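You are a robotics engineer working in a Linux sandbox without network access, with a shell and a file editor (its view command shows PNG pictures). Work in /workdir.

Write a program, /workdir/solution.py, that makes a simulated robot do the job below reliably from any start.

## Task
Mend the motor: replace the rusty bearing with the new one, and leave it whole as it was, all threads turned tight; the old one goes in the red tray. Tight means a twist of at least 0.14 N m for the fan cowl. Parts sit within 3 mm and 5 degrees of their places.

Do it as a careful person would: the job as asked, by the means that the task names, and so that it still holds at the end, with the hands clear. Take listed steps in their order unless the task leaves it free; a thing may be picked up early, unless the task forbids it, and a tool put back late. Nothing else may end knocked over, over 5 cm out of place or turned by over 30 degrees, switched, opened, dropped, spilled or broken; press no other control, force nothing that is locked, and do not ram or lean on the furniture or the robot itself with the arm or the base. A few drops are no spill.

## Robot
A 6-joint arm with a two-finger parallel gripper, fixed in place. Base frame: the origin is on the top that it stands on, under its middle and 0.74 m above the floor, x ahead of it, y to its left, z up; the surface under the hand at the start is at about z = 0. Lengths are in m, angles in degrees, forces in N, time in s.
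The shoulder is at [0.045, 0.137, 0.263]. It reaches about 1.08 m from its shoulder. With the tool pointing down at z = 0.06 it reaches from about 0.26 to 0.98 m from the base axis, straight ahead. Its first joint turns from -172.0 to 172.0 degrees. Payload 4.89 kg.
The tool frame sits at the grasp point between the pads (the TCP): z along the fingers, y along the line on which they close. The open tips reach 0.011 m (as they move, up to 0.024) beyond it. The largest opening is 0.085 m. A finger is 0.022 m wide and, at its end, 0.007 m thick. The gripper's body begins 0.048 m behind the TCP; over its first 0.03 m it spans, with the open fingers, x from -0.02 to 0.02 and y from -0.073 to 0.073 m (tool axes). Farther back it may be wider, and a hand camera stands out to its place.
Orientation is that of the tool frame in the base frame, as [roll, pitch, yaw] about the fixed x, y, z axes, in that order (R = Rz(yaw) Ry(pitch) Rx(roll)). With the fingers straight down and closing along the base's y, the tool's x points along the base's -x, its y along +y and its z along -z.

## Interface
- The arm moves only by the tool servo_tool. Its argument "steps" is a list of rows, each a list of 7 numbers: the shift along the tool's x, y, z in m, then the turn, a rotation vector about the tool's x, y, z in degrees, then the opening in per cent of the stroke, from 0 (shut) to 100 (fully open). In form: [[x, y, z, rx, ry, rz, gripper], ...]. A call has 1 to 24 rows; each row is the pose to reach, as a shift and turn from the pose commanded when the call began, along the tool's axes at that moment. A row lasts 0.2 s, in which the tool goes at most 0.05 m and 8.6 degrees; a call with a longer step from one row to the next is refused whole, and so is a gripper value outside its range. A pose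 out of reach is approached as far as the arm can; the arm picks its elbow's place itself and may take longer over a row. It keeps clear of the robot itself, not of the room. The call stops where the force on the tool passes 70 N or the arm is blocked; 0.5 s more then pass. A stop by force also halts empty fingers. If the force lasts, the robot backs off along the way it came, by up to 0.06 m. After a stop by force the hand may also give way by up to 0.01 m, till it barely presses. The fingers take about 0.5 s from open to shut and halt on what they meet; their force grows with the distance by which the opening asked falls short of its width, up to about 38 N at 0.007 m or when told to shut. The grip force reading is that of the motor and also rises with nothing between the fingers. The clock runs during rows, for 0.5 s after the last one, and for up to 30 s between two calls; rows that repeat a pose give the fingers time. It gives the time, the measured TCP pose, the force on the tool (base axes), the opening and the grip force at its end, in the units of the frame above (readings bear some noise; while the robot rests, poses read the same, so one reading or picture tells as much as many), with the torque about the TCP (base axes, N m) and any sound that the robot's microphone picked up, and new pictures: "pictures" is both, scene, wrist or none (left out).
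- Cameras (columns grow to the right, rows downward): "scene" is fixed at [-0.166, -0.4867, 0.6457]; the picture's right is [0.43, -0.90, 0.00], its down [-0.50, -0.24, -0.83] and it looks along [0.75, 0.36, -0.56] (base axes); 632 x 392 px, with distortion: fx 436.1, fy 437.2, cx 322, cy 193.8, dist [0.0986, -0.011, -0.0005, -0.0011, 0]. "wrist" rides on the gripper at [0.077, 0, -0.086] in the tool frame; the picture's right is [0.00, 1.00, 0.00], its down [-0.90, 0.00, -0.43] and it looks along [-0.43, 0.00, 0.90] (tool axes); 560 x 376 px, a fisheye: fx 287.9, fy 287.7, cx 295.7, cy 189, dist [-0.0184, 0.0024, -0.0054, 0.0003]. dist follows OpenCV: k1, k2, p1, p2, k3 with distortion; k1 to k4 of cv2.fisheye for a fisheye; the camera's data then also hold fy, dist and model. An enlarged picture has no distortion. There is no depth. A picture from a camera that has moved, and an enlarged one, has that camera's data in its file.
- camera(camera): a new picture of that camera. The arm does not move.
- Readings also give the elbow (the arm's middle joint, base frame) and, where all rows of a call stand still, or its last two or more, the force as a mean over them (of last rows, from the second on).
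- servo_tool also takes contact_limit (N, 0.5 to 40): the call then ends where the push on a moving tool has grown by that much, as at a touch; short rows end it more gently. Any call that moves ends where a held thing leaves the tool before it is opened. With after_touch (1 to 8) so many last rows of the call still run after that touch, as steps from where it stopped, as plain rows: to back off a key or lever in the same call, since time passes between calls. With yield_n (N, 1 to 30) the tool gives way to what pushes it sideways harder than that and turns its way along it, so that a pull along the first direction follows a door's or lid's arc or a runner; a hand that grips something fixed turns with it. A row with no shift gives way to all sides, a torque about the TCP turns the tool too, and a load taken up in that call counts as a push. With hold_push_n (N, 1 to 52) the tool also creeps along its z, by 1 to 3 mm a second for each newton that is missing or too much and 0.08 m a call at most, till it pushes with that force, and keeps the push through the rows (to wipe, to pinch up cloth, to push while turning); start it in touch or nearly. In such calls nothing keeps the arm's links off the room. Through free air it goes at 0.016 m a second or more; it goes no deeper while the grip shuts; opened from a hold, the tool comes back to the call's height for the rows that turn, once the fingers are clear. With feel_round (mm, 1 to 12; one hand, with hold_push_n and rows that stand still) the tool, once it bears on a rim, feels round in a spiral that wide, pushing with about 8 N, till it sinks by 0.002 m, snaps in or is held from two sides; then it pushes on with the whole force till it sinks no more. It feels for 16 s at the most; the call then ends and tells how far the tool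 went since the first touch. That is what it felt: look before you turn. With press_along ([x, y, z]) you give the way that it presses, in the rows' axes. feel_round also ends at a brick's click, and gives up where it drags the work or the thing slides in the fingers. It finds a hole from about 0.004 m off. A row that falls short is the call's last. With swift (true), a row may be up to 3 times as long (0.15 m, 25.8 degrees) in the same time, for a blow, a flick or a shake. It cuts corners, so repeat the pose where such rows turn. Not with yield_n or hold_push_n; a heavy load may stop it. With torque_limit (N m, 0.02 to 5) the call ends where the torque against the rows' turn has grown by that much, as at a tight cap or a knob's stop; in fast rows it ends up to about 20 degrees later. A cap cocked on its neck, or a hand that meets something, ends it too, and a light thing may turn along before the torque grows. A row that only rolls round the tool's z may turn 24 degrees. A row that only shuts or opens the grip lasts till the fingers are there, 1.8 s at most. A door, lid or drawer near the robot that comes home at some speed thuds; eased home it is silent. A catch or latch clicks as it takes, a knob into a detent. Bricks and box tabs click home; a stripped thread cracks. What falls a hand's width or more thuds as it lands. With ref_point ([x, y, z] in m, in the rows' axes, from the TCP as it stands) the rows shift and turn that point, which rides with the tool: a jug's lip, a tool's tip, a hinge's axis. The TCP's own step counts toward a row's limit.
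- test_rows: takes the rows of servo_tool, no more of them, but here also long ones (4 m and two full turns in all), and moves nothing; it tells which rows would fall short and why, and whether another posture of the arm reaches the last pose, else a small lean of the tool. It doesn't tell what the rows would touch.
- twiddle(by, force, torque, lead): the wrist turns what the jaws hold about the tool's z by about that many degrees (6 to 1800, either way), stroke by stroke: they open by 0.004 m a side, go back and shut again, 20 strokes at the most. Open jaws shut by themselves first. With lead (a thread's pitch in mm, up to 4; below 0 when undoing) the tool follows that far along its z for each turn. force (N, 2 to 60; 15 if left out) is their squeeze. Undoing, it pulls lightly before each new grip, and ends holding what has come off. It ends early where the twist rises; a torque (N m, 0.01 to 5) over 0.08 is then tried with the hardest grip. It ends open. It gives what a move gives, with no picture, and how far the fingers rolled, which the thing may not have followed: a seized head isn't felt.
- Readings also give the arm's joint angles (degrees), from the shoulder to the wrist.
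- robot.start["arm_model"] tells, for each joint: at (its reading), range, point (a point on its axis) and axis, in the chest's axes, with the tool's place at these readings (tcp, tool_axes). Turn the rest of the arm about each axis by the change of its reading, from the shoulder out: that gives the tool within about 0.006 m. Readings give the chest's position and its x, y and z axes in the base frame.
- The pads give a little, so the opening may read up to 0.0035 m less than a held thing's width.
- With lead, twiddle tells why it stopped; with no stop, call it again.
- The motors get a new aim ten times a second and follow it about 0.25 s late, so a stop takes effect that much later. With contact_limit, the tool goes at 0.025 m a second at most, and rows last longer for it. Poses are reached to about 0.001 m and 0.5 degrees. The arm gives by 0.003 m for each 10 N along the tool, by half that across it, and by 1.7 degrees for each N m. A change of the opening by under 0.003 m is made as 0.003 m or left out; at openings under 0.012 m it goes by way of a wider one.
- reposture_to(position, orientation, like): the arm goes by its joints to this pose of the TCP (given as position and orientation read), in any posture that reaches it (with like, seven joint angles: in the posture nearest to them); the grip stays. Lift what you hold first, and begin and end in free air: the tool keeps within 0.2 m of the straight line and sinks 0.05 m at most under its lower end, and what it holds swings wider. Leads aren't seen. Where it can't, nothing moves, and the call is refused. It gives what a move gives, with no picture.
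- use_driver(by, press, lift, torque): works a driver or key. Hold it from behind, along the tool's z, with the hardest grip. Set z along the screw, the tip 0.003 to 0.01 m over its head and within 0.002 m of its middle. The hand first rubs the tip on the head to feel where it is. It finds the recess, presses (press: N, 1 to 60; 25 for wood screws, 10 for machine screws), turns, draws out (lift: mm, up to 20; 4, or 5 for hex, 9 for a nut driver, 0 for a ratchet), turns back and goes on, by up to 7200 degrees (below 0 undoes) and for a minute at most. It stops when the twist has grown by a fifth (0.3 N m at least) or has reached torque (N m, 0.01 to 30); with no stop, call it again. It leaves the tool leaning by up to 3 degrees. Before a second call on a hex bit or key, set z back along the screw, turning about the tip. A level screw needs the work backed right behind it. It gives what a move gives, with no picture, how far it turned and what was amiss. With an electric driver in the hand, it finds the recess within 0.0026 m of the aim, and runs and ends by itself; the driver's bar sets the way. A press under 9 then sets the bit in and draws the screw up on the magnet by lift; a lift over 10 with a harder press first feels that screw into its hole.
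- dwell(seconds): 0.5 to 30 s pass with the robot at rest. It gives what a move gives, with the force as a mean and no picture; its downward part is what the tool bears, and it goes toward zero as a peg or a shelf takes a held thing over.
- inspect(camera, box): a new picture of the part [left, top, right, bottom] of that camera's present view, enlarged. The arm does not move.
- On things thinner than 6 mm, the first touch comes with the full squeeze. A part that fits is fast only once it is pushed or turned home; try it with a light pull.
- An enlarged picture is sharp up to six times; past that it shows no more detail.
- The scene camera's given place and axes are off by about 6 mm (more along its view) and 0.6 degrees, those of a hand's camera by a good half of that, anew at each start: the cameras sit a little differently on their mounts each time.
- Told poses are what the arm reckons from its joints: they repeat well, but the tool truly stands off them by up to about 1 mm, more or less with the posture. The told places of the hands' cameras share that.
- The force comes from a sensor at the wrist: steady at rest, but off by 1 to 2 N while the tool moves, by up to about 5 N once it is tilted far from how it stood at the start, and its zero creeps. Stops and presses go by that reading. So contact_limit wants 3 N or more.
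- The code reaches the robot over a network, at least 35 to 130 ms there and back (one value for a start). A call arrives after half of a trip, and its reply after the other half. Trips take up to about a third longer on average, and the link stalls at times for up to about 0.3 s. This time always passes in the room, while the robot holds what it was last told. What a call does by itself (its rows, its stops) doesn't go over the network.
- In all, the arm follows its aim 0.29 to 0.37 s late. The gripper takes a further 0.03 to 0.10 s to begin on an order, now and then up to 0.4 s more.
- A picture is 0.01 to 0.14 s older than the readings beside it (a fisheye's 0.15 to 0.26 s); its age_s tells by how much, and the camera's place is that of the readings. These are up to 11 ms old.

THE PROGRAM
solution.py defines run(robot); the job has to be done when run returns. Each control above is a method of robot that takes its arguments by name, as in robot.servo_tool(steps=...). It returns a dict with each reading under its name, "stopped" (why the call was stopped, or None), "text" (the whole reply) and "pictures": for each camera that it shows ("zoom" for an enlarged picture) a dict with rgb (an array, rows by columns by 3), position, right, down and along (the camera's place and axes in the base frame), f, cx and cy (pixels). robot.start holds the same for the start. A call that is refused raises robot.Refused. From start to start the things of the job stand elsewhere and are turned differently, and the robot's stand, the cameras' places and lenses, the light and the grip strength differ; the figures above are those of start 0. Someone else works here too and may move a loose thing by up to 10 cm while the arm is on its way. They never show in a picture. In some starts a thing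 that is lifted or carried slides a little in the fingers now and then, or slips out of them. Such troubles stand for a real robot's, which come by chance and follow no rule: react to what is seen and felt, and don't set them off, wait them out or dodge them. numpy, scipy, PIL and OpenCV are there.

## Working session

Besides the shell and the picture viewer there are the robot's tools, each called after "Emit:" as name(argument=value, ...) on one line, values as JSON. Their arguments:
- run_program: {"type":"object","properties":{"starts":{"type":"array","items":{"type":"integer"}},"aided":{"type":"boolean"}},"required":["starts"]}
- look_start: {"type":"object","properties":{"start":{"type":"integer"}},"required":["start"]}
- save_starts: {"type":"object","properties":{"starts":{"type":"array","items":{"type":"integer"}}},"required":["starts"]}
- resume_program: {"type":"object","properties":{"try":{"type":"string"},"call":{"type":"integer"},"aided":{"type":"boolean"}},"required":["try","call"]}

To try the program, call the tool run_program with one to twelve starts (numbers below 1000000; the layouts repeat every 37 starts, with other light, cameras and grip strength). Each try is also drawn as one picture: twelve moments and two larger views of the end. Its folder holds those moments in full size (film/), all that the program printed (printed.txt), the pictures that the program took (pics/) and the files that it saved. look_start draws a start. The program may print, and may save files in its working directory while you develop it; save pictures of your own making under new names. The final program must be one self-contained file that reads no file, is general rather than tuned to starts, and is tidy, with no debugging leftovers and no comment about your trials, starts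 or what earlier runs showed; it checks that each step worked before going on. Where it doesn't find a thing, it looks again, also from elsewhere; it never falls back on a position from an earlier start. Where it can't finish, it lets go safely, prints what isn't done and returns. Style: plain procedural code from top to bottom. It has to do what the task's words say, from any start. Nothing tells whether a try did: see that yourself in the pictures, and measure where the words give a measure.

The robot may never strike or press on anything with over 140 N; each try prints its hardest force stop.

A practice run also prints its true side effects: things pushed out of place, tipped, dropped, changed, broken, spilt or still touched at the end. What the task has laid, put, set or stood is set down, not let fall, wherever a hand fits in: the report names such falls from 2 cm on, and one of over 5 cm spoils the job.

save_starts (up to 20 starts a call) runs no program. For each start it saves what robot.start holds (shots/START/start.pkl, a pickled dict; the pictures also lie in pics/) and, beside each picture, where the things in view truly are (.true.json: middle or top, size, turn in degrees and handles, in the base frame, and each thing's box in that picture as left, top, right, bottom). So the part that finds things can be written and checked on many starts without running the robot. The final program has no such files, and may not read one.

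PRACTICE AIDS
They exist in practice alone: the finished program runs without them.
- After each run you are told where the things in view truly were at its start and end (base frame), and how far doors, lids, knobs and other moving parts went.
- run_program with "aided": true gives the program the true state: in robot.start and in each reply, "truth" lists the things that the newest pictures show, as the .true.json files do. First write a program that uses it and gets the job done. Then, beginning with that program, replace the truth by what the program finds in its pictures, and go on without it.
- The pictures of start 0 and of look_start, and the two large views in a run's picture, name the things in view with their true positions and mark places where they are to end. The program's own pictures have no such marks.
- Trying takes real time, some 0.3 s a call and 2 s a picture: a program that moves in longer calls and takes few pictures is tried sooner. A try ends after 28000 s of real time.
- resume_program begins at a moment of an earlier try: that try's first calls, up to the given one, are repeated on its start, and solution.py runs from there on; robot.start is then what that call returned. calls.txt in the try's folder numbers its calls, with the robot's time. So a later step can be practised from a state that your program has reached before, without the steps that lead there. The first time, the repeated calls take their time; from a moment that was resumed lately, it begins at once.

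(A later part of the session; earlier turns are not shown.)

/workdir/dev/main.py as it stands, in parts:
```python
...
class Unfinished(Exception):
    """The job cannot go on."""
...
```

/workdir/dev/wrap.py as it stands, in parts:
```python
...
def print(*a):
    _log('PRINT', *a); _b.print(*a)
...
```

```bash
cd /workdir; cat dev/t27.py; cat dev/t22.py; cat dev/mk.sh; cat dev/wrap.py; cat dev/clear.py
```

```text
import sys,importlib,numpy as np,clear as C
from scipy.spatial.transform import Rotation as R
M=importlib.import_module(sys.argv[1])
def plan(q,lay):
    m,al,bk=C.frame(lay); tray=m-0.24*al-0.025*bk
    p,T,_=C.fk(q); M.arm.place=p; M.arm.turn=R.from_matrix(T); M.arm.least_angle=M.MAST_ANGLE; M.arm.reading={'joint angles':list(q)}
    M.bench.along=M.unit(m-tray); M.bench.front=np.array([M.bench.along[1],-M.bench.along[0]]); M.bench.motor=m
    way=[]
    def move(place=None,turn=None,**k):
        place=M.arm.place if place is None else np.array(place,float); turn=M.arm.turn if turn is None else turn
        way.append((place,turn)); M.arm.place,M.arm.turn=place,turn; return False
    M.move=move; M.approach(m); return way
def show(k,lay,q,lim):
    first,worst,qs=C.follow(q,lay,plan(q,lay)); p=C.fk(q)[0]; m,al,bk=C.frame(lay)
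    tag=f'{k} lay {lay} yaw {C.mot[lay][1]} p {p.round(2)} b {(p[:2]-m)@bk:.2f} j {q[:2].round()}'
    if worst is None: print(tag,'REACH'); return -1
    bad=[f'{n}: {first[n][0]:.3f} -> {w[0]:.3f} {w[1]} leg {w[2]}' for n,w in worst.items() if w[0]<lim and (w[0]<first[n][0]-0.002 or len(sys.argv)>3)]
    if np.abs(qs[:,5]).max()>172: bad.append('j6')
    if bad: print(tag,bad)
    return len(bad)
if sys.argv[2]=='real':
    for k,lay,q in C.starts(): show(k,lay,q,0.025)
else:
    rng=np.random.default_rng(1); down=R.from_euler('xyz',[180,0,180],degrees=True); n=0; nb=0
    while n<int(sys.argv[2]):
        lay=rng.choice(sorted(C.mot)); az=rng.uniform(-115,50); r=rng.uniform(0.33,0.8)
        p=np.array([0.06+r*np.cos(np.radians(az)),r*np.sin(np.radians(az)),rng.uniform(0.29,0.43)])
        m,al,bk=C.frame(lay)
        if (p[:2]-m)@bk<0.25 and az>-90: continue
        j1=M.first_joint(p); q=C.ik(np.array([j1,10,90,100,90,j1]),p,down)
        if q is None or q[2]<20 or min(v[0] for v in C.gaps(q,lay).values())<0.002: continue
        n+=1; nb+=show(n,lay,q,0.004)!=0
    print(nb,'of',n)
import pickle,glob,json,numpy as np,re
rows=[]
mot={}
for d in glob.glob('shots/*'):
    k=int(d.split('/')[1])
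    for f in glob.glob(d+'/pics/*true.json'):
        for x in json.load(open(f))['things']:
            if x['name']=='fan cowl': mot[k%37]=(np.array(x['centre'][:2]),x['yaw'])
for d in glob.glob('shots/*'):
    k=int(d.split('/')[1]); s=pickle.load(open(d+'/start.pkl','rb'))
    m,a=mot[k%37]; a=np.radians(a); along=np.array([np.cos(a),np.sin(a)]); front=np.array([along[1],-along[0]])
    p=np.array(s['position']); o=p[:2]-m
    rows.append((round(np.degrees(a)),k%37,k,p,round(o@along,3),round(-o@front,3),s['joint angles'][0],s['joint angles'][1],round(np.linalg.norm(p[:2]-[0.06,0]),3),s['elbow'],m))
for r in sorted(rows,key=lambda r:r[:3]): print(*r)
#!/bin/bash
cat /workdir/dev/main.py /workdir/dev/wrap.py | sed "s/__INJECT__/${1:-0}/" > /workdir/solution.py; python -m py_compile /workdir/solution.py


# ======== development wrapper
import pickle as _pk, builtins as _b, traceback as _tb, sys as _sys
_LOG = open('log.txt', 'w')
def _log(*a): _b.print(*a, file=_LOG, flush=True)
def print(*a):
    _log('PRINT', *a); _b.print(*a)
_T = {}
_INJECT = __INJECT__
class _Robot:
    def __init__(s, r): s.r = r; s.start = r.start; s.Refused = r.Refused; s.n = 0; s.drops = 0; s.rng = np.random.default_rng(int(r.start['pictures']['scene']['rgb'].sum()))
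    def __getattr__(s, name):
        def f(**kw):
            s.n += 1
            who = '>'.join([x.name for x in _tb.extract_stack()[:-1] if x.name not in ('call', 'move', 'run', 'handle', '<module>') and x.name in globals()][-3:])
            drop = (name == 'servo_tool' and _INJECT and arm.held and s.drops < 3 and len(kw['steps']) > 4 and 'contact_limit' not in kw
                    and abs(kw['steps'][-1][4]) < 5 and s.rng.random() < _INJECT)
            if drop:
                s.drops += 1; k = s.rng.integers(1, len(kw['steps']) - 2); wide = 100 * (arm.held.width + 0.01) / STROKE
                s.r.servo_tool(steps=[x[:6] + [x[6] if i < k else wide] for i, x in enumerate(kw['steps'][:k + 3])])
                s.r.dwell(seconds=1); s.n += 2
                kw = dict(steps=[[0] * 7]); print('INJECT', arm.held.name, who)
            try:
                r = getattr(s.r, name)(**kw)
                if drop: r['stopped'] = 'measured one'
            except s.Refused as e:
                _log(s.n, who, name, 'REFUSED', e); raise
            extra = [l[:130] for l in r['text'].split('\n') if not l.startswith(('time_s', 'position', 'orientation', 'wrist_force', 'moment', 'grip_width', 'grasp_force', 'joint', 'elbow', 'chest', 'mean force'))]
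            if name in ('camera', 'inspect'):
                pic = list(r['pictures'].values())[0]
                _pk.dump(dict(pic, tcp=measured_place(), ori=arm.reading['orientation'], err=arm.camera_error.copy(), truth=r.get('truth')), open(f'{s.n:03d}.pkl', 'wb'))
                _log(s.n, who, name)
            elif name == 'test_rows': _log(s.n, who, name, r['text'])
            else: _log(s.n, who, f"t={r.get('time_s')} p={r.get('position')} o={r.get('orientation')} F={r.get('wrist_force')} Mz={r['moment'][2]} w={r.get('grip_width')} j6={r['joint angles'][-1]} j1={r['joint angles'][0]} j2={r['joint angles'][1]}", ' | '.join(extra))
            for t in r.get('truth') or []:
                if 'centre' in t:
                    o = _T.get(t['name'])
                    if o is None or np.abs(np.array(o['centre']) - t['centre']).max() > 0.0015 or abs(o['tilt'] - t['tilt']) > 1:
                        _log('      true', t['name'], t['centre'], 'tilt', t['tilt']); _T[t['name']] = t
            return r
        return f
_look = look_at
_pose_in = pose_in
def pose_in(*a):
    r = _pose_in(*a); _T['last'] = r; return r
def look_at(part, *a, **k):
    f = _look(part, *a, **k); p, sh = _T['last']
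    _log('      face', part.name, p.top.round(4), 'share', round(sh, 2), 'tilt', round(tilt(p), 1), 'OK' if f else 'NONE')
    return f
def _spy(name):
    g = globals()[name]
    def f(*a, **k):
        r = g(*a, **k); _log('      ', name, [getattr(x, 'name', x) for x in a], '->', r); return r
    globals()[name] = f
for _n in ('examine', 'changed_places', 'turning_place'): _spy(_n)
_run = run
def run(robot):
    np.set_printoptions(suppress=True, precision=4)
    try: _run(_Robot(robot))
    except Exception:
        _log(_tb.format_exc()); raise
    _log('motor', getattr(bench, 'motor', None), 'err', arm.camera_error)
import pickle, glob, numpy as np
from scipy.spatial.transform import Rotation as R
mot=pickle.load(open('/workdir/dev/mot.pkl','rb'))
AM=pickle.load(open('/workdir/shots/27/start.pkl','rb'))['arm_model']
I=[0,1,3,4,5,6]; Z0=np.array([0,0,0.2631])
PT=np.array(AM['point'])[I]+Z0; AX=np.array(AM['axis'])[I]; AX/=np.linalg.norm(AX,axis=1)[:,None]; Q0=np.array(AM['at'])[I]
TCP=np.array(AM['tcp'])+Z0; TA=R.from_matrix(np.array(AM['tool_axes']).T)
lat=AX[1]; S=[]
def seg(link,name,a,b,r):
    for t in np.linspace(0,1,max(2,int(np.linalg.norm(b-a)/0.02)+1)): S.append((link,name,a+t*(b-a),r))
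seg(1,'upper',PT[1],PT[2]+0.131*lat,0.05); seg(1,'elbowU',PT[2]+0.07*lat,PT[2]+0.14*lat,0.06)
seg(2,'elbowF',PT[2],PT[2]+0.06*lat,0.058); seg(2,'fore',PT[2],PT[3],0.04); seg(2,'w1',PT[3]-0.02*lat,PT[3]+0.06*lat,0.04)
seg(3,'w2',PT[4]+0.02*AX[4],PT[4]-0.05*AX[4],0.04)
top=PT[5]+[0,0,0.1]; seg(4,'w3',top+[0,0,0.02],PT[5],0.04)
T=lambda v:TCP+TA.apply(v)
seg(5,'hand',PT[5],T([0,0,-0.08]),0.038); seg(5,'knuckle',T([0,-0.055,-0.055]),T([0,0.055,-0.055]),0.02)
for s in (1,-1): seg(5,'finger',T([0,s*0.055,-0.04]),T([0,s*0.046,0.0]),0.012)
seg(5,'camera',T([0.077,0,-0.1]),T([0.085,0,-0.115]),0.022)
LK=np.array([s[0] for s in S]); NM=np.array([s[1] for s in S]); SP=np.array([s[2] for s in S]); SR=np.array([s[3] for s in S])
def rot(a,t):
    K=np.array([[0,-a[2],a[1]],[a[2],0,-a[0]],[-a[1],a[0],0]]); return np.eye(3)+np.sin(t)*K+(1-np.cos(t))*K@K
def fk(q,pts=False):
    M=np.eye(3); p=np.zeros(3); J=[]; out=SP.copy()
    for i in range(6):
        a=M@AX[i]; c=M@PT[i]+p; J.append((a,c))
        D=rot(a,np.radians(q[i]-Q0[i])); M=D@M; p=D@(p-c)+c
        if pts: out[LK==i]=SP[LK==i]@M.T+p
    if pts: return out
    t=M@TCP+p
    return t,M@TA.as_matrix(),np.array([np.r_[np.cross(a,t-c),a] for a,c in J]).T
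def ik(q,p,turn):
    q=q.copy(); Mt=turn.as_matrix()
    for _ in range(40):
        t,M,J=fk(q); e=np.r_[p-t,R.from_matrix(Mt@M.T).as_rotvec()]
        if np.abs(e).max()<2e-4: return q
        d=np.degrees(np.linalg.solve(J.T@J+1e-5*np.eye(6),J.T@e)); q+=d/max(1,np.abs(d).max()/15)
    return None
def frame(lay):
    m,a=mot[lay]; a=np.radians(a); al=np.array([np.cos(a),np.sin(a)]); return m,al,np.array([-al[1],al[0]])
def box(P,lo,hi):
    d=np.maximum(lo-P,P-hi); return np.linalg.norm(np.maximum(d,0),axis=1)+np.minimum(d.max(1),0)
def gaps(q,lay):
    m,al,bk=frame(lay); P=fk(q,True); L=np.c_[(P[:,:2]-m)@al,(P[:,:2]-m)@bk,P[:,2]]
    out={}
    for n,d in (('sign',box(L,np.array([-0.67,0.435,0.41]),np.array([0.65,0.455,0.50]))),
                ('post',np.minimum(np.hypot(L[:,0]-0.65,L[:,1]-0.445),np.hypot(L[:,0]+0.67,L[:,1]-0.445))-0.02),
                ('mast',np.hypot(P[:,0]+0.08,P[:,1]+0.17)-0.022)):
        d=d-SR; out[n]=(d.min(),NM[d.argmin()])
    return out
def follow(q,lay,way):
    p,M,_=fk(q); turn=R.from_matrix(M); first=gaps(q,lay); worst={n:(*v,-1) for n,v in first.items()}; qs=[q]
    for k,(p2,t2) in enumerate(way):
        t2=turn if t2 is None else t2; p2=np.array(p2); sw=(turn.inv()*t2).as_rotvec()
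        n=int(max(np.linalg.norm(p2-p)/0.02,np.linalg.norm(sw)/0.1))+1
        for s in np.arange(1,n+1)/n:
            q=ik(q,p+s*(p2-p),turn*R.from_rotvec(s*sw))
            if q is None or q[2]<3: return first,None,qs
            qs.append(q)
            for nm,v in gaps(q,lay).items():
                if v[0]<worst[nm][0]: worst[nm]=(*v,k)
        p,turn=p2,t2
    return first,worst,np.array(qs)
def starts():
    for d in sorted(glob.glob('/workdir/shots/*'),key=lambda d:int(d.split('/')[-1])):
        k=int(d.split('/')[-1]); s=pickle.load(open(d+'/start.pkl','rb'))
        yield k,k%37,np.array(s['joint angles'])[I]
```

```bash
cd /workdir/dev; time python t27.py main real 1 2>&1 | tail -60
```

```text
5 lay 5 yaw 0.0 p [0.53 0.45 0.35] b 0.66 j [32. 21.] ['sign: 0.005 -> 0.004 upper leg 12']
8 lay 8 yaw 0.0 p [ 0.4  -0.17  0.35] b 0.04 j [-47. -17.] ['sign: 0.021 -> 0.021 upper leg -1']
10 lay 10 yaw 0.0 p [0.43 0.19 0.34] b 0.35 j [  8. -11.] ['sign: 0.011 -> 0.011 knuckle leg -1']
27 lay 27 yaw 90.0 p [-0.24 -0.74  0.43] b 0.50 j [-122.   47.] ['sign: 0.011 -> 0.011 hand leg -1', 'mast: 0.018 -> 0.018 elbowF leg -1']
42 lay 5 yaw 0.0 p [0.53 0.45 0.35] b 0.66 j [32. 21.] ['sign: 0.005 -> 0.004 upper leg 11']
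47 lay 10 yaw 0.0 p [0.35 0.17 0.39] b 0.34 j [  7. -26.] ['sign: 0.023 -> 0.023 knuckle leg -1']
51 lay 14 yaw -45.0 p [-0.23 -0.74  0.43] b -0.57 j [-121.   47.] ['mast: 0.020 -> 0.020 elbowF leg -1']
63 lay 26 yaw 90.0 p [-0.11 -0.77  0.35] b 0.32 j [-112.   42.] ['sign: 0.006 -> 0.006 camera leg -1', 'mast: 0.023 -> 0.023 elbowF leg -1']
101 lay 27 yaw 90.0 p [-0.13 -0.76  0.43] b 0.40 j [-114.   44.] ['sign: 0.002 -> 0.002 hand leg -1']
137 lay 26 yaw 90.0 p [-0.01 -0.59  0.38] b 0.23 j [-110.   13.] ['mast: 0.019 -> 0.019 fore leg -1']
300 lay 4 yaw 90.0 p [-0.09 -0.77  0.43] b 0.36 j [-111.   44.] ['sign: 0.006 -> 0.006 camera leg -1']
303 lay 7 yaw 90.0 p [-0.12 -0.77  0.3 ] b 0.29 j [-113.   42.] ['mast: 0.021 -> 0.021 elbowF leg -1']
1003 lay 4 yaw 90.0 p [-0.08 -0.77  0.43] b 0.35 j [-110.   43.] ['sign: 0.010 -> 0.010 camera leg -1']
1004 lay 5 yaw 0.0 p [0.53 0.45 0.35] b 0.66 j [32. 21.] ['sign: 0.005 -> 0.004 upper leg 11']
1005 lay 6 yaw -45.0 p [ 0.05 -0.44  0.38] b -0.21 j [-110.   -9.] ['mast: 0.020 -> 0.020 fore leg -1']
1013 lay 14 yaw -45.0 p [-0.13 -0.77  0.35] b -0.52 j [-114.   42.] ['mast: 0.019 -> 0.019 elbowF leg -1']
1021 lay 22 yaw 0.0 p [0.43 0.2  0.35] b 0.36 j [  9. -11.] ['sign: -0.000 -> -0.000 knuckle leg -1']
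1040 lay 4 yaw 90.0 p [-0.04 -0.56  0.33] b 0.31 j [-114.   10.] ['sign: 0.018 -> 0.018 camera leg -1', 'mast: 0.003 -> 0.003 fore leg -1']
1041 lay 5 yaw 0.0 p [0.53 0.45 0.35] b 0.66 j [32. 21.] ['sign: 0.005 -> 0.004 upper leg 11']
1042 lay 6 yaw -45.0 p [ 0.01 -0.46  0.38] b -0.25 j [-113.   -6.] ['mast: 0.009 -> 0.009 fore leg -1']
1044 lay 8 yaw 0.0 p [0.54 0.13 0.41] b 0.35 j [ 0. -1.] ['sign: 0.010 -> 0.010 knuckle leg -1']
1228 lay 7 yaw 90.0 p [-0.04 -0.56  0.34] b 0.20 j [-114.   10.] ['mast: 0.005 -> 0.005 fore leg -1']
1302 lay 7 yaw 90.0 p [-0.21 -0.75  0.43] b 0.37 j [-119.   46.] ['sign: 0.006 -> 0.006 camera leg -1', 'mast: 0.021 -> 0.021 elbowF leg -1']
1321 lay 26 yaw 90.0 p [-0.15 -0.76  0.43] b 0.36 j [-115.   45.] ['sign: 0.007 -> 0.007 camera leg -1']
1470 lay 27 yaw 90.0 p [-0.   -0.56  0.41] b 0.27 j [-110.    8.] ['mast: 0.019 -> 0.019 fore leg -1']
1484 lay 4 yaw 90.0 p [-0.05 -0.56  0.35] b 0.32 j [-115.   10.] ['sign: 0.013 -> 0.013 camera leg -1', 'mast: 0.001 -> 0.001 fore leg -1']
1521 lay 4 yaw 90.0 p [-0.02 -0.58  0.37] b 0.29 j [-112.   11.] ['mast: 0.013 -> 0.013 fore leg -1']
1706 lay 4 yaw 90.0 p [-0.08 -0.77  0.43] b 0.35 j [-110.   43.] ['sign: 0.007 -> 0.007 camera leg -1']
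1840 lay 27 yaw 90.0 p [-0.03 -0.52  0.33] b 0.29 j [-114.    5.] ['mast: 0.004 -> 0.004 fore leg -1']
real	0m4.586s
user	0m4.399s
sys	0m0.153s
```

```bash
cd /workdir; python dev/t22.py | awk '{print}' | cut -c1-170 | python -c "
import sys,re
for l in sys.stdin:
    m=re.match(r'(\S+) (\d+) (\d+) \[(.*?)\] (\S+) (\S+) (\S+) (\S+) (\S+)',l)
    if m and (float(m[6])>0.36 or float(m[9])>0.7): print(m[1],'lay',m[2],'start',m[3],'p',m[4],'along',m[5],'behind',m[6],'j1',m[7],'j2',m[8],'r',m[9])
"
```

```text
-45 lay 14 start 51 p -0.2275 -0.7418  0.4272 along -0.136 behind -0.57 j1 -120.9 j2 46.8 r 0.796
-45 lay 14 start 1013 p -0.1288 -0.765   0.3489 along -0.05 behind -0.517 j1 -113.7 j2 42.1 r 0.788
0 lay 5 start 5 p 0.5322 0.4472 0.3528 along 0.032 behind 0.662 j1 31.5 j2 20.7 r 0.65
0 lay 5 start 42 p 0.5317 0.4474 0.3527 along 0.032 behind 0.662 j1 31.6 j2 20.7 r 0.65
0 lay 5 start 1004 p 0.5321 0.4471 0.3533 along 0.032 behind 0.662 j1 31.5 j2 20.6 r 0.65
0 lay 5 start 1041 p 0.5325 0.4468 0.3529 along 0.032 behind 0.662 j1 31.5 j2 20.6 r 0.65
0 lay 22 start 1021 p 0.4318 0.1964 0.3478 along -0.068 behind 0.361 j1 9.3 j2 -11.2 r 0.42
90 lay 4 start 300 p -0.0917 -0.7693  0.4291 along -0.168 behind 0.358 j1 -111.1 j2 43.7 r 0.784
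90 lay 4 start 1003 p -0.0805 -0.7703  0.4288 along -0.169 behind 0.347 j1 -110.2 j2 43.4 r 0.783
90 lay 4 start 1706 p -0.0816 -0.7702  0.4271 along -0.169 behind 0.348 j1 -110.3 j2 43.4 r 0.783
90 lay 7 start 303 p -0.1221 -0.7661  0.2991 along -0.166 behind 0.287 j1 -113.1 j2 42.2 r 0.787
90 lay 7 start 1302 p -0.2057 -0.7476  0.4289 along -0.148 behind 0.371 j1 -119.3 j2 46.3 r 0.793
90 lay 26 start 63 p -0.1046 -0.7685  0.3465 along -0.218 behind 0.321 j1 -112.0 j2 41.7 r 0.786
90 lay 26 start 1062 p -0.0795 -0.7715  0.3701 along -0.221 behind 0.296 j1 -110.1 j2 41.5 r 0.784
90 lay 26 start 1321 p -0.1466 -0.7619  0.4285 along -0.212 behind 0.363 j1 -115.0 j2 45.1 r 0.789
90 lay 27 start 27 p -0.2367 -0.7379  0.4295 along -0.138 behind 0.502 j1 -121.7 j2 46.6 r 0.795
90 lay 27 start 101 p -0.1307 -0.764   0.4286 along -0.164 behind 0.396 j1 -113.9 j2 44.5 r 0.787
```

```bash
cd /workdir; cat dev/main.py dev/wrap.py | sed "s/__INJECT__/0/" > solution.py; cat >> solution.py <<'EOF'
def spare_leaflet(): raise Unfinished("approach test over")
EOF
python -m py_compile solution.py; ls runs | tail -3
```

```text
057_start47
057_start51
057_start63
```

Emit:
run_program(starts=[27,1004,51,101,1302,1321,1484,1840,1021,63,1040,1228], aided=true)

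```text
start 27: the program ran to its end; ended at 106 s after 34 calls; force stops 0; side effects: none; picture: runs/061_start27/film.png
truly, at the start (base frame, m): new bearing middle [0.3, -0.38, 0.008], turned 113.0 degrees; motor fan middle [0.265, -0.6, 0.129], turned 90.0 degrees; fan cowl middle [0.265, -0.6, 0.116], turned 90.0 degrees; red tray top [0.29, -0.84, 0.004], turned 90.0 degrees; leaflet middle [-0.015, -0.633, 0.133], turned 88.0 degrees
truly, at the end (base frame, m): new bearing middle [0.3, -0.38, 0.008], turned 113.0 degrees; motor fan middle [0.265, -0.6, 0.129], turned 90.0 degrees; fan cowl middle [0.265, -0.6, 0.116], turned 90.0 degrees; red tray top [0.29, -0.84, 0.004], turned 90.0 degrees; leaflet middle [-0.015, -0.633, 0.133], turned 88.0 degrees; white spares tray middle [0.3, -0.38, 0.007], turned 113.0 degrees; red tray middle [0.29, -0.84, 0.015], turned 90.0 degrees
Stopped: approach test over. Not done: park the fan cowl, park the fan, park the end shield, scrap the rusty bearing, refit the new bearing, refit the end shield, refit the fan, refit the fan cowl

start 1004: the program ran to its end; ended at 97 s after 31 calls; force stops 0; side effects: none; picture: runs/061_start1004/film.png
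truly, at the start (base frame, m): new bearing middle [0.725, -0.275, 0.009], turned 36.0 degrees; motor fan middle [0.5, -0.215, 0.129], turned 0.0 degrees; fan cowl middle [0.5, -0.215, 0.116], turned 0.0 degrees; red tray top [0.26, -0.24, 0.004], turned 0.0 degrees
truly, at the end (base frame, m): new bearing middle [0.725, -0.275, 0.009], turned 36.0 degrees; motor fan middle [0.5, -0.215, 0.129], turned 0.0 degrees; fan cowl middle [0.5, -0.215, 0.116], turned 0.0 degrees; red tray top [0.26, -0.24, 0.004], turned 0.0 degrees; leaflet middle [0.438, 0.04, 0.133], turned -3.0 degrees; white spares tray middle [0.725, -0.275, 0.007], turned 36.0 degrees; red tray middle [0.26, -0.24, 0.015], turned 0.0 degrees
Stopped: approach test over. Not done: park the fan cowl, park the fan, park the end shield, scrap the rusty bearing, refit the new bearing, refit the end shield, refit the fan, refit the fan cowl

start 51: the program ran to its end; ended at 64 s after 21 calls; force stops 0; side effects: none; picture: runs/061_start51/film.png
truly, at the start (base frame, m): new bearing middle [0.331, -0.68, 0.009], turned -31.0 degrees; motor fan middle [0.272, -0.435, 0.129], turned -45.0 degrees; fan cowl middle [0.272, -0.435, 0.116], turned -45.0 degrees; red tray top [0.085, -0.283, 0.004], turned -45.0 degrees
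truly, at the end (base frame, m): new bearing middle [0.331, -0.68, 0.009], turned -31.0 degrees; motor fan middle [0.272, -0.435, 0.129], turned -45.0 degrees; fan cowl middle [0.272, -0.435, 0.116], turned -45.0 degrees; red tray top [0.085, -0.283, 0.004], turned -45.0 degrees; leaflet middle [0.487, -0.347, 0.133], turned -52.0 degrees; red tray middle [0.085, -0.283, 0.015], turned -45.0 degrees; white spares tray middle [0.331, -0.68, 0.007], turned -31.0 degrees
Stopped: approach test over. Not done: park the fan cowl, park the fan, park the end shield, scrap the rusty bearing, refit the new bearing, refit the end shield, refit the fan, refit the fan cowl

start 101: the program ran to its end; ended at 52 s after 19 calls; force stops 0; side effects: none; picture: runs/061_start101/film.png
truly, at the start (base frame, m): new bearing middle [0.3, -0.38, 0.008], turned 113.0 degrees; motor fan middle [0.265, -0.6, 0.129], turned 90.0 degrees; fan cowl middle [0.265, -0.6, 0.116], turned 90.0 degrees; red tray top [0.29, -0.84, 0.004], turned 90.0 degrees; leaflet middle [-0.014, -0.633, 0.133], turned 88.0 degrees
truly, at the end (base frame, m): new bearing middle [0.3, -0.38, 0.008], turned 113.0 degrees; motor fan middle [0.265, -0.6, 0.129], turned 90.0 degrees; fan cowl middle [0.265, -0.6, 0.116], turned 90.0 degrees; red tray top [0.29, -0.84, 0.004], turned 90.0 degrees; white spares tray middle [0.3, -0.38, 0.007], turned 113.0 degrees; leaflet middle [-0.014, -0.633, 0.133], turned 88.0 degrees; red tray middle [0.29, -0.84, 0.015], turned 90.0 degrees
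Stopped: approach test over. Not done: park the fan cowl, park the fan, park the end shield, scrap the rusty bearing, refit the new bearing, refit the end shield, refit the fan, refit the fan cowl

start 1302: the program ran to its end; ended at 52 s after 20 calls; force stops 0; side effects: none; picture: runs/061_start1302/film.png
truly, at the start (base frame, m): new bearing middle [0.268, -0.371, 0.008], turned 73.0 degrees; motor fan middle [0.165, -0.6, 0.129], turned 90.0 degrees; fan cowl middle [0.165, -0.6, 0.116], turned 90.0 degrees; red tray top [0.19, -0.84, 0.004], turned 90.0 degrees
truly, at the end (base frame, m): new bearing middle [0.268, -0.371, 0.008], turned 73.0 degrees; motor fan middle [0.165, -0.6, 0.129], turned 90.0 degrees; fan cowl middle [0.165, -0.6, 0.116], turned 90.0 degrees; red tray top [0.19, -0.84, 0.004], turned 90.0 degrees; leaflet middle [-0.068, -0.476, 0.133], turned 73.0 degrees; red tray middle [0.19, -0.84, 0.015], turned 90.0 degrees; white spares tray middle [0.268, -0.371, 0.007], turned 73.0 degrees
Stopped: approach test over. Not done: park the fan cowl, park the fan, park the end shield, scrap the rusty bearing, refit the new bearing, refit the end shield, refit the fan, refit the fan cowl

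start 1321: the program ran to its end; ended at 49 s after 19 calls; force stops 0; side effects: none; picture: runs/061_start1321/film.png
truly, at the start (base frame, m): new bearing middle [0.358, -0.478, 0.008], turned 123.0 degrees; motor fan middle [0.216, -0.55, 0.129], turned 90.0 degrees; fan cowl middle [0.216, -0.55, 0.116], turned 90.0 degrees; red tray top [0.241, -0.79, 0.004], turned 90.0 degrees; leaflet middle [-0.039, -0.677, 0.133], turned 111.0 degrees
truly, at the end (base frame, m): new bearing middle [0.358, -0.478, 0.008], turned 123.0 degrees; motor fan middle [0.216, -0.55, 0.129], turned 90.0 degrees; fan cowl middle [0.216, -0.55, 0.116], turned 90.0 degrees; red tray top [0.241, -0.79, 0.004], turned 90.0 degrees; white spares tray middle [0.358, -0.478, 0.007], turned 123.0 degrees; leaflet middle [-0.039, -0.677, 0.133], turned 111.0 degrees; red tray middle [0.241, -0.79, 0.015], turned 90.0 degrees
Stopped: approach test over. Not done: park the fan cowl, park the fan, park the end shield, scrap the rusty bearing, refit the new bearing, refit the end shield, refit the fan, refit the fan cowl

start 1484: the program ran to its end; ended at 48 s after 20 calls; force stops 0; side effects: none; picture: runs/061_start1484/film.png
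truly, at the start (base frame, m): new bearing middle [0.328, -0.384, 0.008], turned 111.0 degrees; motor fan middle [0.265, -0.6, 0.129], turned 90.0 degrees; fan cowl middle [0.265, -0.6, 0.116], turned 90.0 degrees; red tray top [0.29, -0.84, 0.004], turned 90.0 degrees; leaflet middle [-0.045, -0.597, 0.133], turned 87.0 degrees
truly, at the end (base frame, m): new bearing middle [0.328, -0.384, 0.008], turned 111.0 degrees; motor fan middle [0.265, -0.6, 0.129], turned 90.0 degrees; fan cowl middle [0.265, -0.6, 0.116], turned 90.0 degrees; red tray top [0.29, -0.84, 0.004], turned 90.0 degrees; white spares tray middle [0.328, -0.384, 0.007], turned 111.0 degrees; red tray middle [0.29, -0.84, 0.015], turned 90.0 degrees; leaflet middle [-0.045, -0.597, 0.133], turned 87.0 degrees
Stopped: approach test over. Not done: park the fan cowl, park the fan, park the end shield, scrap the rusty bearing, refit the new bearing, refit the end shield, refit the fan, refit the fan cowl

start 1840: the program ran to its end; ended at 41 s after 17 calls; force stops 0; side effects: none; picture: runs/061_start1840/film.png
truly, at the start (base frame, m): new bearing middle [0.301, -0.381, 0.008], turned 113.0 degrees; motor fan middle [0.266, -0.601, 0.129], turned 90.0 degrees; fan cowl middle [0.266, -0.601, 0.116], turned 90.0 degrees; red tray top [0.291, -0.841, 0.004], turned 90.0 degrees; leaflet middle [-0.014, -0.634, 0.133], turned 88.0 degrees
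truly, at the end (base frame, m): new bearing middle [0.301, -0.381, 0.008], turned 113.0 degrees; motor fan middle [0.266, -0.601, 0.129], turned 90.0 degrees; fan cowl middle [0.266, -0.601, 0.116], turned 90.0 degrees; red tray top [0.291, -0.841, 0.004], turned 90.0 degrees; leaflet middle [-0.014, -0.634, 0.133], turned 88.0 degrees; white spares tray middle [0.301, -0.381, 0.007], turned 113.0 degrees; red tray middle [0.291, -0.841, 0.015], turned 90.0 degrees
Stopped: approach test over. Not done: park the fan cowl, park the fan, park the end shield, scrap the rusty bearing, refit the new bearing, refit the end shield, refit the fan, refit the fan cowl

start 1021: the program ran to its end; ended at 43 s after 16 calls; force stops 0; side effects: none; picture: runs/061_start1021/film.png
truly, at the start (base frame, m): new bearing middle [0.748, -0.168, 0.009], turned -36.0 degrees; motor fan middle [0.5, -0.165, 0.129], turned 0.0 degrees; fan cowl middle [0.5, -0.165, 0.116], turned 0.0 degrees; red tray top [0.26, -0.19, 0.004], turned 0.0 degrees; leaflet middle [0.413, 0.059, 0.133], turned -2.0 degrees
truly, at the end (base frame, m): new bearing middle [0.748, -0.168, 0.009], turned -36.0 degrees; motor fan middle [0.5, -0.165, 0.129], turned 0.0 degrees; fan cowl middle [0.5, -0.165, 0.116], turned 0.0 degrees; red tray top [0.26, -0.19, 0.004], turned 0.0 degrees; leaflet middle [0.431, 0.052, 0.133], turned -2.0 degrees; red tray middle [0.26, -0.19, 0.015], turned 0.0 degrees; white spares tray middle [0.748, -0.168, 0.007], turned -36.0 degrees
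Stopped: approach test over. Not done: park the fan cowl, park the fan, park the end shield, scrap the rusty bearing, refit the new bearing, refit the end shield, refit the fan, refit the fan cowl

start 63: the program ran to its end; ended at 48 s after 17 calls; force stops 0; side effects: none; picture: runs/061_start63/film.png
truly, at the start (base frame, m): new bearing middle [0.358, -0.478, 0.008], turned 123.0 degrees; motor fan middle [0.216, -0.55, 0.129], turned 90.0 degrees; fan cowl middle [0.216, -0.55, 0.116], turned 90.0 degrees; red tray top [0.241, -0.79, 0.004], turned 90.0 degrees; leaflet middle [-0.039, -0.677, 0.133], turned 111.0 degrees
truly, at the end (base frame, m): new bearing middle [0.358, -0.478, 0.008], turned 123.0 degrees; motor fan middle [0.216, -0.55, 0.129], turned 90.0 degrees; fan cowl middle [0.216, -0.55, 0.116], turned 90.0 degrees; red tray top [0.241, -0.79, 0.004], turned 90.0 degrees; white spares tray middle [0.358, -0.478, 0.007], turned 123.0 degrees; leaflet middle [-0.039, -0.677, 0.133], turned 111.0 degrees; red tray middle [0.241, -0.79, 0.015], turned 90.0 degrees
Stopped: approach test over. Not done: park the fan cowl, park the fan, park the end shield, scrap the rusty bearing, refit the new bearing, refit the end shield, refit the fan, refit the fan cowl

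start 1040: the program ran to its end; ended at 44 s after 19 calls; force stops 0; side effects: none; picture: runs/061_start1040/film.png
truly, at the start (base frame, m): new bearing middle [0.328, -0.384, 0.008], turned 111.0 degrees; motor fan middle [0.265, -0.6, 0.129], turned 90.0 degrees; fan cowl middle [0.265, -0.6, 0.116], turned 90.0 degrees; red tray top [0.29, -0.84, 0.004], turned 90.0 degrees; leaflet middle [-0.045, -0.597, 0.133], turned 87.0 degrees
truly, at the end (base frame, m): new bearing middle [0.328, -0.384, 0.008], turned 111.0 degrees; motor fan middle [0.265, -0.6, 0.129], turned 90.0 degrees; fan cowl middle [0.265, -0.6, 0.116], turned 90.0 degrees; red tray top [0.29, -0.84, 0.004], turned 90.0 degrees; white spares tray middle [0.328, -0.384, 0.007], turned 111.0 degrees; red tray middle [0.29, -0.84, 0.015], turned 90.0 degrees; leaflet middle [-0.045, -0.597, 0.133], turned 87.0 degrees
Stopped: approach test over. Not done: park the fan cowl, park the fan, park the end shield, scrap the rusty bearing, refit the new bearing, refit the end shield, refit the fan, refit the fan cowl

start 1228: the program ran to its end; ended at 37 s after 17 calls; force stops 0; side effects: none; picture: runs/061_start1228/film.png
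truly, at the start (base frame, m): new bearing middle [0.268, -0.371, 0.008], turned 73.0 degrees; motor fan middle [0.165, -0.6, 0.129], turned 90.0 degrees; fan cowl middle [0.165, -0.6, 0.116], turned 90.0 degrees; red tray top [0.19, -0.84, 0.004], turned 90.0 degrees; leaflet middle [-0.068, -0.476, 0.133], turned 73.0 degrees
truly, at the end (base frame, m): new bearing middle [0.268, -0.371, 0.008], turned 73.0 degrees; motor fan middle [0.165, -0.6, 0.129], turned 90.0 degrees; fan cowl middle [0.165, -0.6, 0.116], turned 90.0 degrees; red tray top [0.19, -0.84, 0.004], turned 90.0 degrees; leaflet middle [-0.068, -0.476, 0.133], turned 73.0 degrees; red tray middle [0.19, -0.84, 0.015], turned 90.0 degrees; white spares tray middle [0.268, -0.371, 0.007], turned 73.0 degrees
Stopped: approach test over. Not done: park the fan cowl, park the fan, park the end shield, scrap the rusty bearing, refit the new bearing, refit the end shield, refit the fan, refit the fan cowl
```

```bash
cd /workdir; grep -l "leant\|out of reach\|blocked" runs/061*/log.txt runs/061*/*/log.txt 2>/dev/null; ls runs/061_start27; f=$(find runs/061_start27 -name log.txt); cut -c1-260 $f | head -50; echo; f=$(find runs/061_start1021 -name log.txt); cut -c1-260 $f | head -24; cp dev/main.py solution.py
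```

```text
001.pkl
024.pkl
027.pkl
030.pkl
032.pkl
calls.txt
film
film.png
log.txt
pics
printed.txt
solution.py
1 find_motor camera
      true new bearing [0.3, -0.38, 0.008] tilt 0
      true motor fan [0.265, -0.6, 0.129] tilt 0
      true fan cowl [0.265, -0.6, 0.116] tilt 0
      true leaflet [-0.015, -0.633, 0.133] tilt 0
2 approach>turn_about>feel_way t=2.6 p=[-0.2481, -0.7557, 0.4396] o=[-175.6, -2.4, 179.6] F=[-0.2, 0.8, -0.4] Mz=0.01 w=0.0852 j6=-121.4 j1=-121.7 j2=46.9 
3 approach>turn_about>feel_way t=4.7 p=[-0.2583, -0.7722, 0.4512] o=[-171.3, -5.3, 179.4] F=[0.2, 0.2, -0.1] Mz=-0.01 w=0.0852 j6=-121.4 j1=-121.6 j2=46.7 
4 approach>turn_about>feel_way t=6.7 p=[-0.2688, -0.7896, 0.4642] o=[-166.9, -7.6, 178.9] F=[0.7, 0.4, 0.2] Mz=0.0 w=0.0852 j6=-121.4 j1=-121.7 j2=47.1 
5 approach>turn_about>feel_way t=8.8 p=[-0.2779, -0.8044, 0.4787] o=[-162.5, -10.3, 178.2] F=[0.0, 0.8, 0.0] Mz=0.01 w=0.0852 j6=-121.4 j1=-121.7 j2=47.0 
6 approach>turn_about>feel_way t=10.8 p=[-0.2866, -0.8179, 0.4944] o=[-158.0, -12.8, 177.3] F=[0.4, 0.6, -0.2] Mz=-0.01 w=0.0852 j6=-121.5 j1=-121.7 j2=46.9 
7 approach>turn_about>feel_way t=12.8 p=[-0.2946, -0.8306, 0.5127] o=[-153.6, -14.9, 176.3] F=[0.5, 1.2, 0.0] Mz=0.0 w=0.0852 j6=-121.4 j1=-121.7 j2=47.4 
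8 approach>turn_about>feel_way t=14.9 p=[-0.3014, -0.8424, 0.5311] o=[-148.7, -17.3, 174.9] F=[0.4, 1.4, -0.2] Mz=0.04 w=0.0852 j6=-121.4 j1=-121.7 j2=47.1 
9 approach>turn_about>feel_way t=16.9 p=[-0.3081, -0.8524, 0.5514] o=[-144.3, -19.5, 173.5] F=[0.3, 1.2, -0.4] Mz=0.03 w=0.0852 j6=-121.4 j1=-121.7 j2=47.7 
10 approach>turn_about>feel_way t=19.0 p=[-0.3131, -0.8608, 0.5721] o=[-139.2, -21.6, 171.7] F=[0.3, 1.1, 0.1] Mz=0.04 w=0.0852 j6=-121.4 j1=-121.7 j2=47.5 
11 approach>turn_about>feel_way t=21.0 p=[-0.3175, -0.8676, 0.594] o=[-134.3, -23.5, 169.9] F=[0.5, 0.7, -0.7] Mz=0.0 w=0.0852 j6=-121.5 j1=-121.7 j2=47.8 
12 approach>turn_about>feel_way t=23.1 p=[-0.3207, -0.8724, 0.6167] o=[-129.0, -25.3, 167.7] F=[0.2, 0.8, -0.3] Mz=0.04 w=0.0852 j6=-121.5 j1=-121.7 j2=47.6 
13 approach>turn_about>feel_way t=25.1 p=[-0.3222, -0.8766, 0.6394] o=[-123.8, -26.8, 165.4] F=[0.8, 1.3, 0.0] Mz=0.0 w=0.0852 j6=-121.5 j1=-121.7 j2=47.9 
14 find_motor>approach>feel_way t=26.4 p=[-0.3222, -0.8766, 0.6393] o=[-123.8, -26.8, 165.4] F=[1.0, 1.0, 0.0] Mz=-0.02 w=0.0852 j6=-121.5 j1=-121.7 j2=47.9 
15 approach>turn_about>feel_way t=30.6 p=[-0.2507, -0.9043, 0.639] o=[-123.8, -26.9, 169.7] F=[0.5, 1.5, 0.8] Mz=0.05 w=0.0852 j6=-121.3 j1=-117.0 j2=47.9 
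16 approach>turn_about>feel_way t=34.9 p=[-0.1768, -0.9264, 0.6393] o=[-123.8, -27.0, 174.4] F=[0.7, 1.5, 0.7] Mz=0.03 w=0.0852 j6=-121.4 j1=-112.4 j2=48.0 
17 approach>turn_about>feel_way t=39.1 p=[-0.1005, -0.9428, 0.6395] o=[-124.1, -26.7, 179.3] F=[0.7, 0.9, 1.2] Mz=-0.02 w=0.0852 j6=-121.3 j1=-107.7 j2=48.2 
18 approach>turn_about>feel_way t=43.3 p=[-0.024, -0.9525, 0.6394] o=[-124.0, -26.7, -176.2] F=[0.2, 1.5, 1.7] Mz=0.08 w=0.0852 j6=-121.3 j1=-103.1 j2=48.0 
19 find_motor>approach>feel_way t=61.4 p=[0.1699, -0.5671, 0.5936] o=[-168.8, -6.6, -162.3] F=[-0.1, 0.1, 0.3] Mz=0.01 w=0.0852 j6=-110.0 j1=-91.4 j2=5.5 
20 find_motor>approach>feel_way t=67.2 p=[0.2224, -0.4622, 0.5808] o=[-179.8, -0.1, -161.7] F=[-0.3, 0.3, 0.5] Mz=0.01 w=0.0852 j6=-104.8 j1=-86.5 j2=0.3 
21 find_motor>approach>feel_way t=78.8 p=[0.2698, -0.5953, 0.3603] o=[-179.8, 0.0, -161.7] F=[-0.6, -0.1, 0.6] Mz=0.01 w=0.0852 j6=-101.1 j1=-82.8 j2=17.8 
      true white spares tray [0.3, -0.38, 0.007] tilt 0
      true red tray [0.29, -0.84, 0.015] tilt 0
22 find_motor>go_over t=84.0 p=[0.2698, -0.5953, 0.3286] o=[-180.0, 0.0, 24.5] F=[-0.3, 0.8, 0.2] Mz=0.02 w=0.0852 j6=72.7 j1=-82.8 j2=18.7 
23 find_motor>go_over t=86.3 p=[0.2697, -0.5951, 0.3207] o=[-179.8, -0.1, -22.7] F=[0.0, -0.2, 0.8] Mz=0.01 w=0.0852 j6=119.7 j1=-82.9 j2=19.0 
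24 look_at>look_at>close_up inspect
      face fan cowl [ 0.2636 -0.5979  0.1405] share 0.78 tilt 0.7 OK
25 find_motor>calibrate>go_over t=87.8 p=[0.2632, -0.5983, 0.3207] o=[-179.8, -0.1, -23.5] F=[0.1, 0.1, 0.3] Mz=0.02 w=0.0852 j6=120.0 j1=-83.5 j2=19.1 
26 find_motor>calibrate>go_over t=93.3 p=[0.263, -0.5981, 0.2105] o=[-179.8, -0.1, -23.5] F=[-0.5, 0.8, 1.1] Mz=0.02 w=0.0852 j6=119.9 j1=-83.6 j2=24.8 
27 look_at>look_at>close_up inspect
      face fan cowl [ 0.2636 -0.5983  0.1406] share 0.86 tilt 0.7 OK
28 calibrate>go_over>rise t=94.8 p=[0.263, -0.5981, 0.2105] o=[-179.8, -0.1, -23.5] F=[-0.3, 0.6, 0.9] Mz=0.03 w=0.0852 j6=119.9 j1=-83.6 j2=24.8 
29 find_motor>calibrate>go_over t=99.0 p=[0.2628, -0.5981, 0.2103] o=[-179.9, 0.3, 96.7] F=[0.3, 0.9, 0.8] Mz=0.01 w=0.0852 j6=-0.2 j1=-83.5 j2=24.7 
30 look_at>look_at>close_up inspect
      face fan cowl [ 0.2641 -0.6029  0.1412] share 0.88 tilt 0.5 OK
31 find_motor>calibrate>go_over t=103.4 p=[0.263, -0.5981, 0.2105] o=[-179.8, -0.1, -143.6] F=[-0.2, 0.1, 0.4] Mz=0.0 w=0.0852 j6=-119.9 j1=-83.5 j2=24.7 
32 look_at>look_at>close_up inspect
      face fan cowl [ 0.268  -0.6004  0.1407] share 0.81 tilt 0.6 OK
33 let_go_safely>relax t=105.0 p=[0.263, -0.5981, 0.2105] o=[-179.8, -0.1, -143.6] F=[0.0, 0.2, 0.4] Mz=0.0 w=0.0852 j6=-119.9 j1=-83.5 j2=24.7 
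34 let_go_safely>relax>open_to t=106.3 p=[0.2631, -0.5981, 0.2105] o=[-179.8, -0.1, -143.6] F=[-0.2, 0.3, 0.1] Mz=0.0 w=0.0852 j6=-119.9 j1=-83.5 j2=24.7 
PRINT Stopped: approach test over. Not done: park the fan cowl, park the fan, park the end shield, scrap the rusty bearing, refit the new bearing, refit the end shield, refit the fan, refit the fan cowl
motor [ 0.2652 -0.6005] err [ 0.0023  0.0014 -0.0032]

1 find_motor camera
      true new bearing [0.748, -0.168, 0.009] tilt 0
      true motor fan [0.5, -0.165, 0.129] tilt 0
      true fan cowl [0.5, -0.165, 0.116] tilt 0
      true leaflet [0.413, 0.059, 0.133] tilt 0
2 find_motor>approach>feel_way t=4.2 p=[0.4664, 0.1403, 0.3481] o=[-180.0, -0.1, 180.0] F=[1.3, 0.2, -0.2] Mz=0.0 w=0.0852 j6=0.9 j1=0.9 j2=-9.8 
3 find_motor>approach>feel_way t=17.5 p=[0.4999, -0.1654, 0.3603] o=[-180.0, -0.1, 180.0] F=[0.4, 0.1, -0.1] Mz=-0.01 w=0.0852 j6=-37.2 j1=-37.2 j2=-4.3 
      true leaflet [0.431, 0.052, 0.133] tilt 0
      true red tray [0.26, -0.19, 0.015] tilt 0
      true white spares tray [0.748, -0.168, 0.007] tilt 0
4 find_motor>go_over t=22.6 p=[0.5, -0.1654, 0.32] o=[-180.0, 0.0, 22.9] F=[0.7, 0.0, 0.5] Mz=0.0 w=0.0852 j6=119.9 j1=-37.2 j2=-2.8 
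5 look_at>look_at>close_up inspect
      face fan cowl [ 0.5036 -0.1613  0.1464] share 0.75 tilt 1.5 OK
6 find_motor>calibrate>go_over t=24.0 p=[0.5036, -0.162, 0.3198] o=[-180.0, 0.0, 23.4] F=[0.2, -0.3, 1.0] Mz=-0.01 w=0.0852 j6=120.1 j1=-36.5 j2=-2.5 
7 find_motor>calibrate>go_over t=29.4 p=[0.5035, -0.1621, 0.21] o=[-180.0, 0.0, 23.4] F=[1.0, -0.2, 0.4] Mz=0.0 w=0.0852 j6=120.1 j1=-36.5 j2=5.1 
8 look_at>look_at>close_up inspect
      face fan cowl [ 0.5031 -0.1622  0.146 ] share 0.82 tilt 0.7 OK
9 calibrate>go_over>rise t=30.7 p=[0.5035, -0.1621, 0.21] o=[-180.0, 0.0, 23.4] F=[1.1, 0.0, 0.5] Mz=0.0 w=0.0852 j6=120.0 j1=-36.5 j2=5.1 
10 find_motor>calibrate>go_over t=35.0 p=[0.5038, -0.1617, 0.2095] o=[179.8, -0.1, 143.7] F=[0.7, -0.5, 0.2] Mz=0.0 w=0.0852 j6=-0.3 j1=-36.6 j2=5.2 
11 look_at>look_at>close_up inspect
      face fan cowl [ 0.496  -0.1642  0.1462] share 0.83 tilt 0.6 OK
12 find_motor>calibrate>go_over t=39.1 p=[0.5038, -0.1617, 0.2098] o=[-180.0, 0.0, -96.3] F=[-0.2, -1.1, 0.2] Mz=0.01 w=0.0852 j6=-120.2 j1=-36.5 j2=5.2 
13 look_at>look_at>close_up inspect
      face fan cowl [ 0.501  -0.1693  0.1465] share 0.85 tilt 0.9 OK
```

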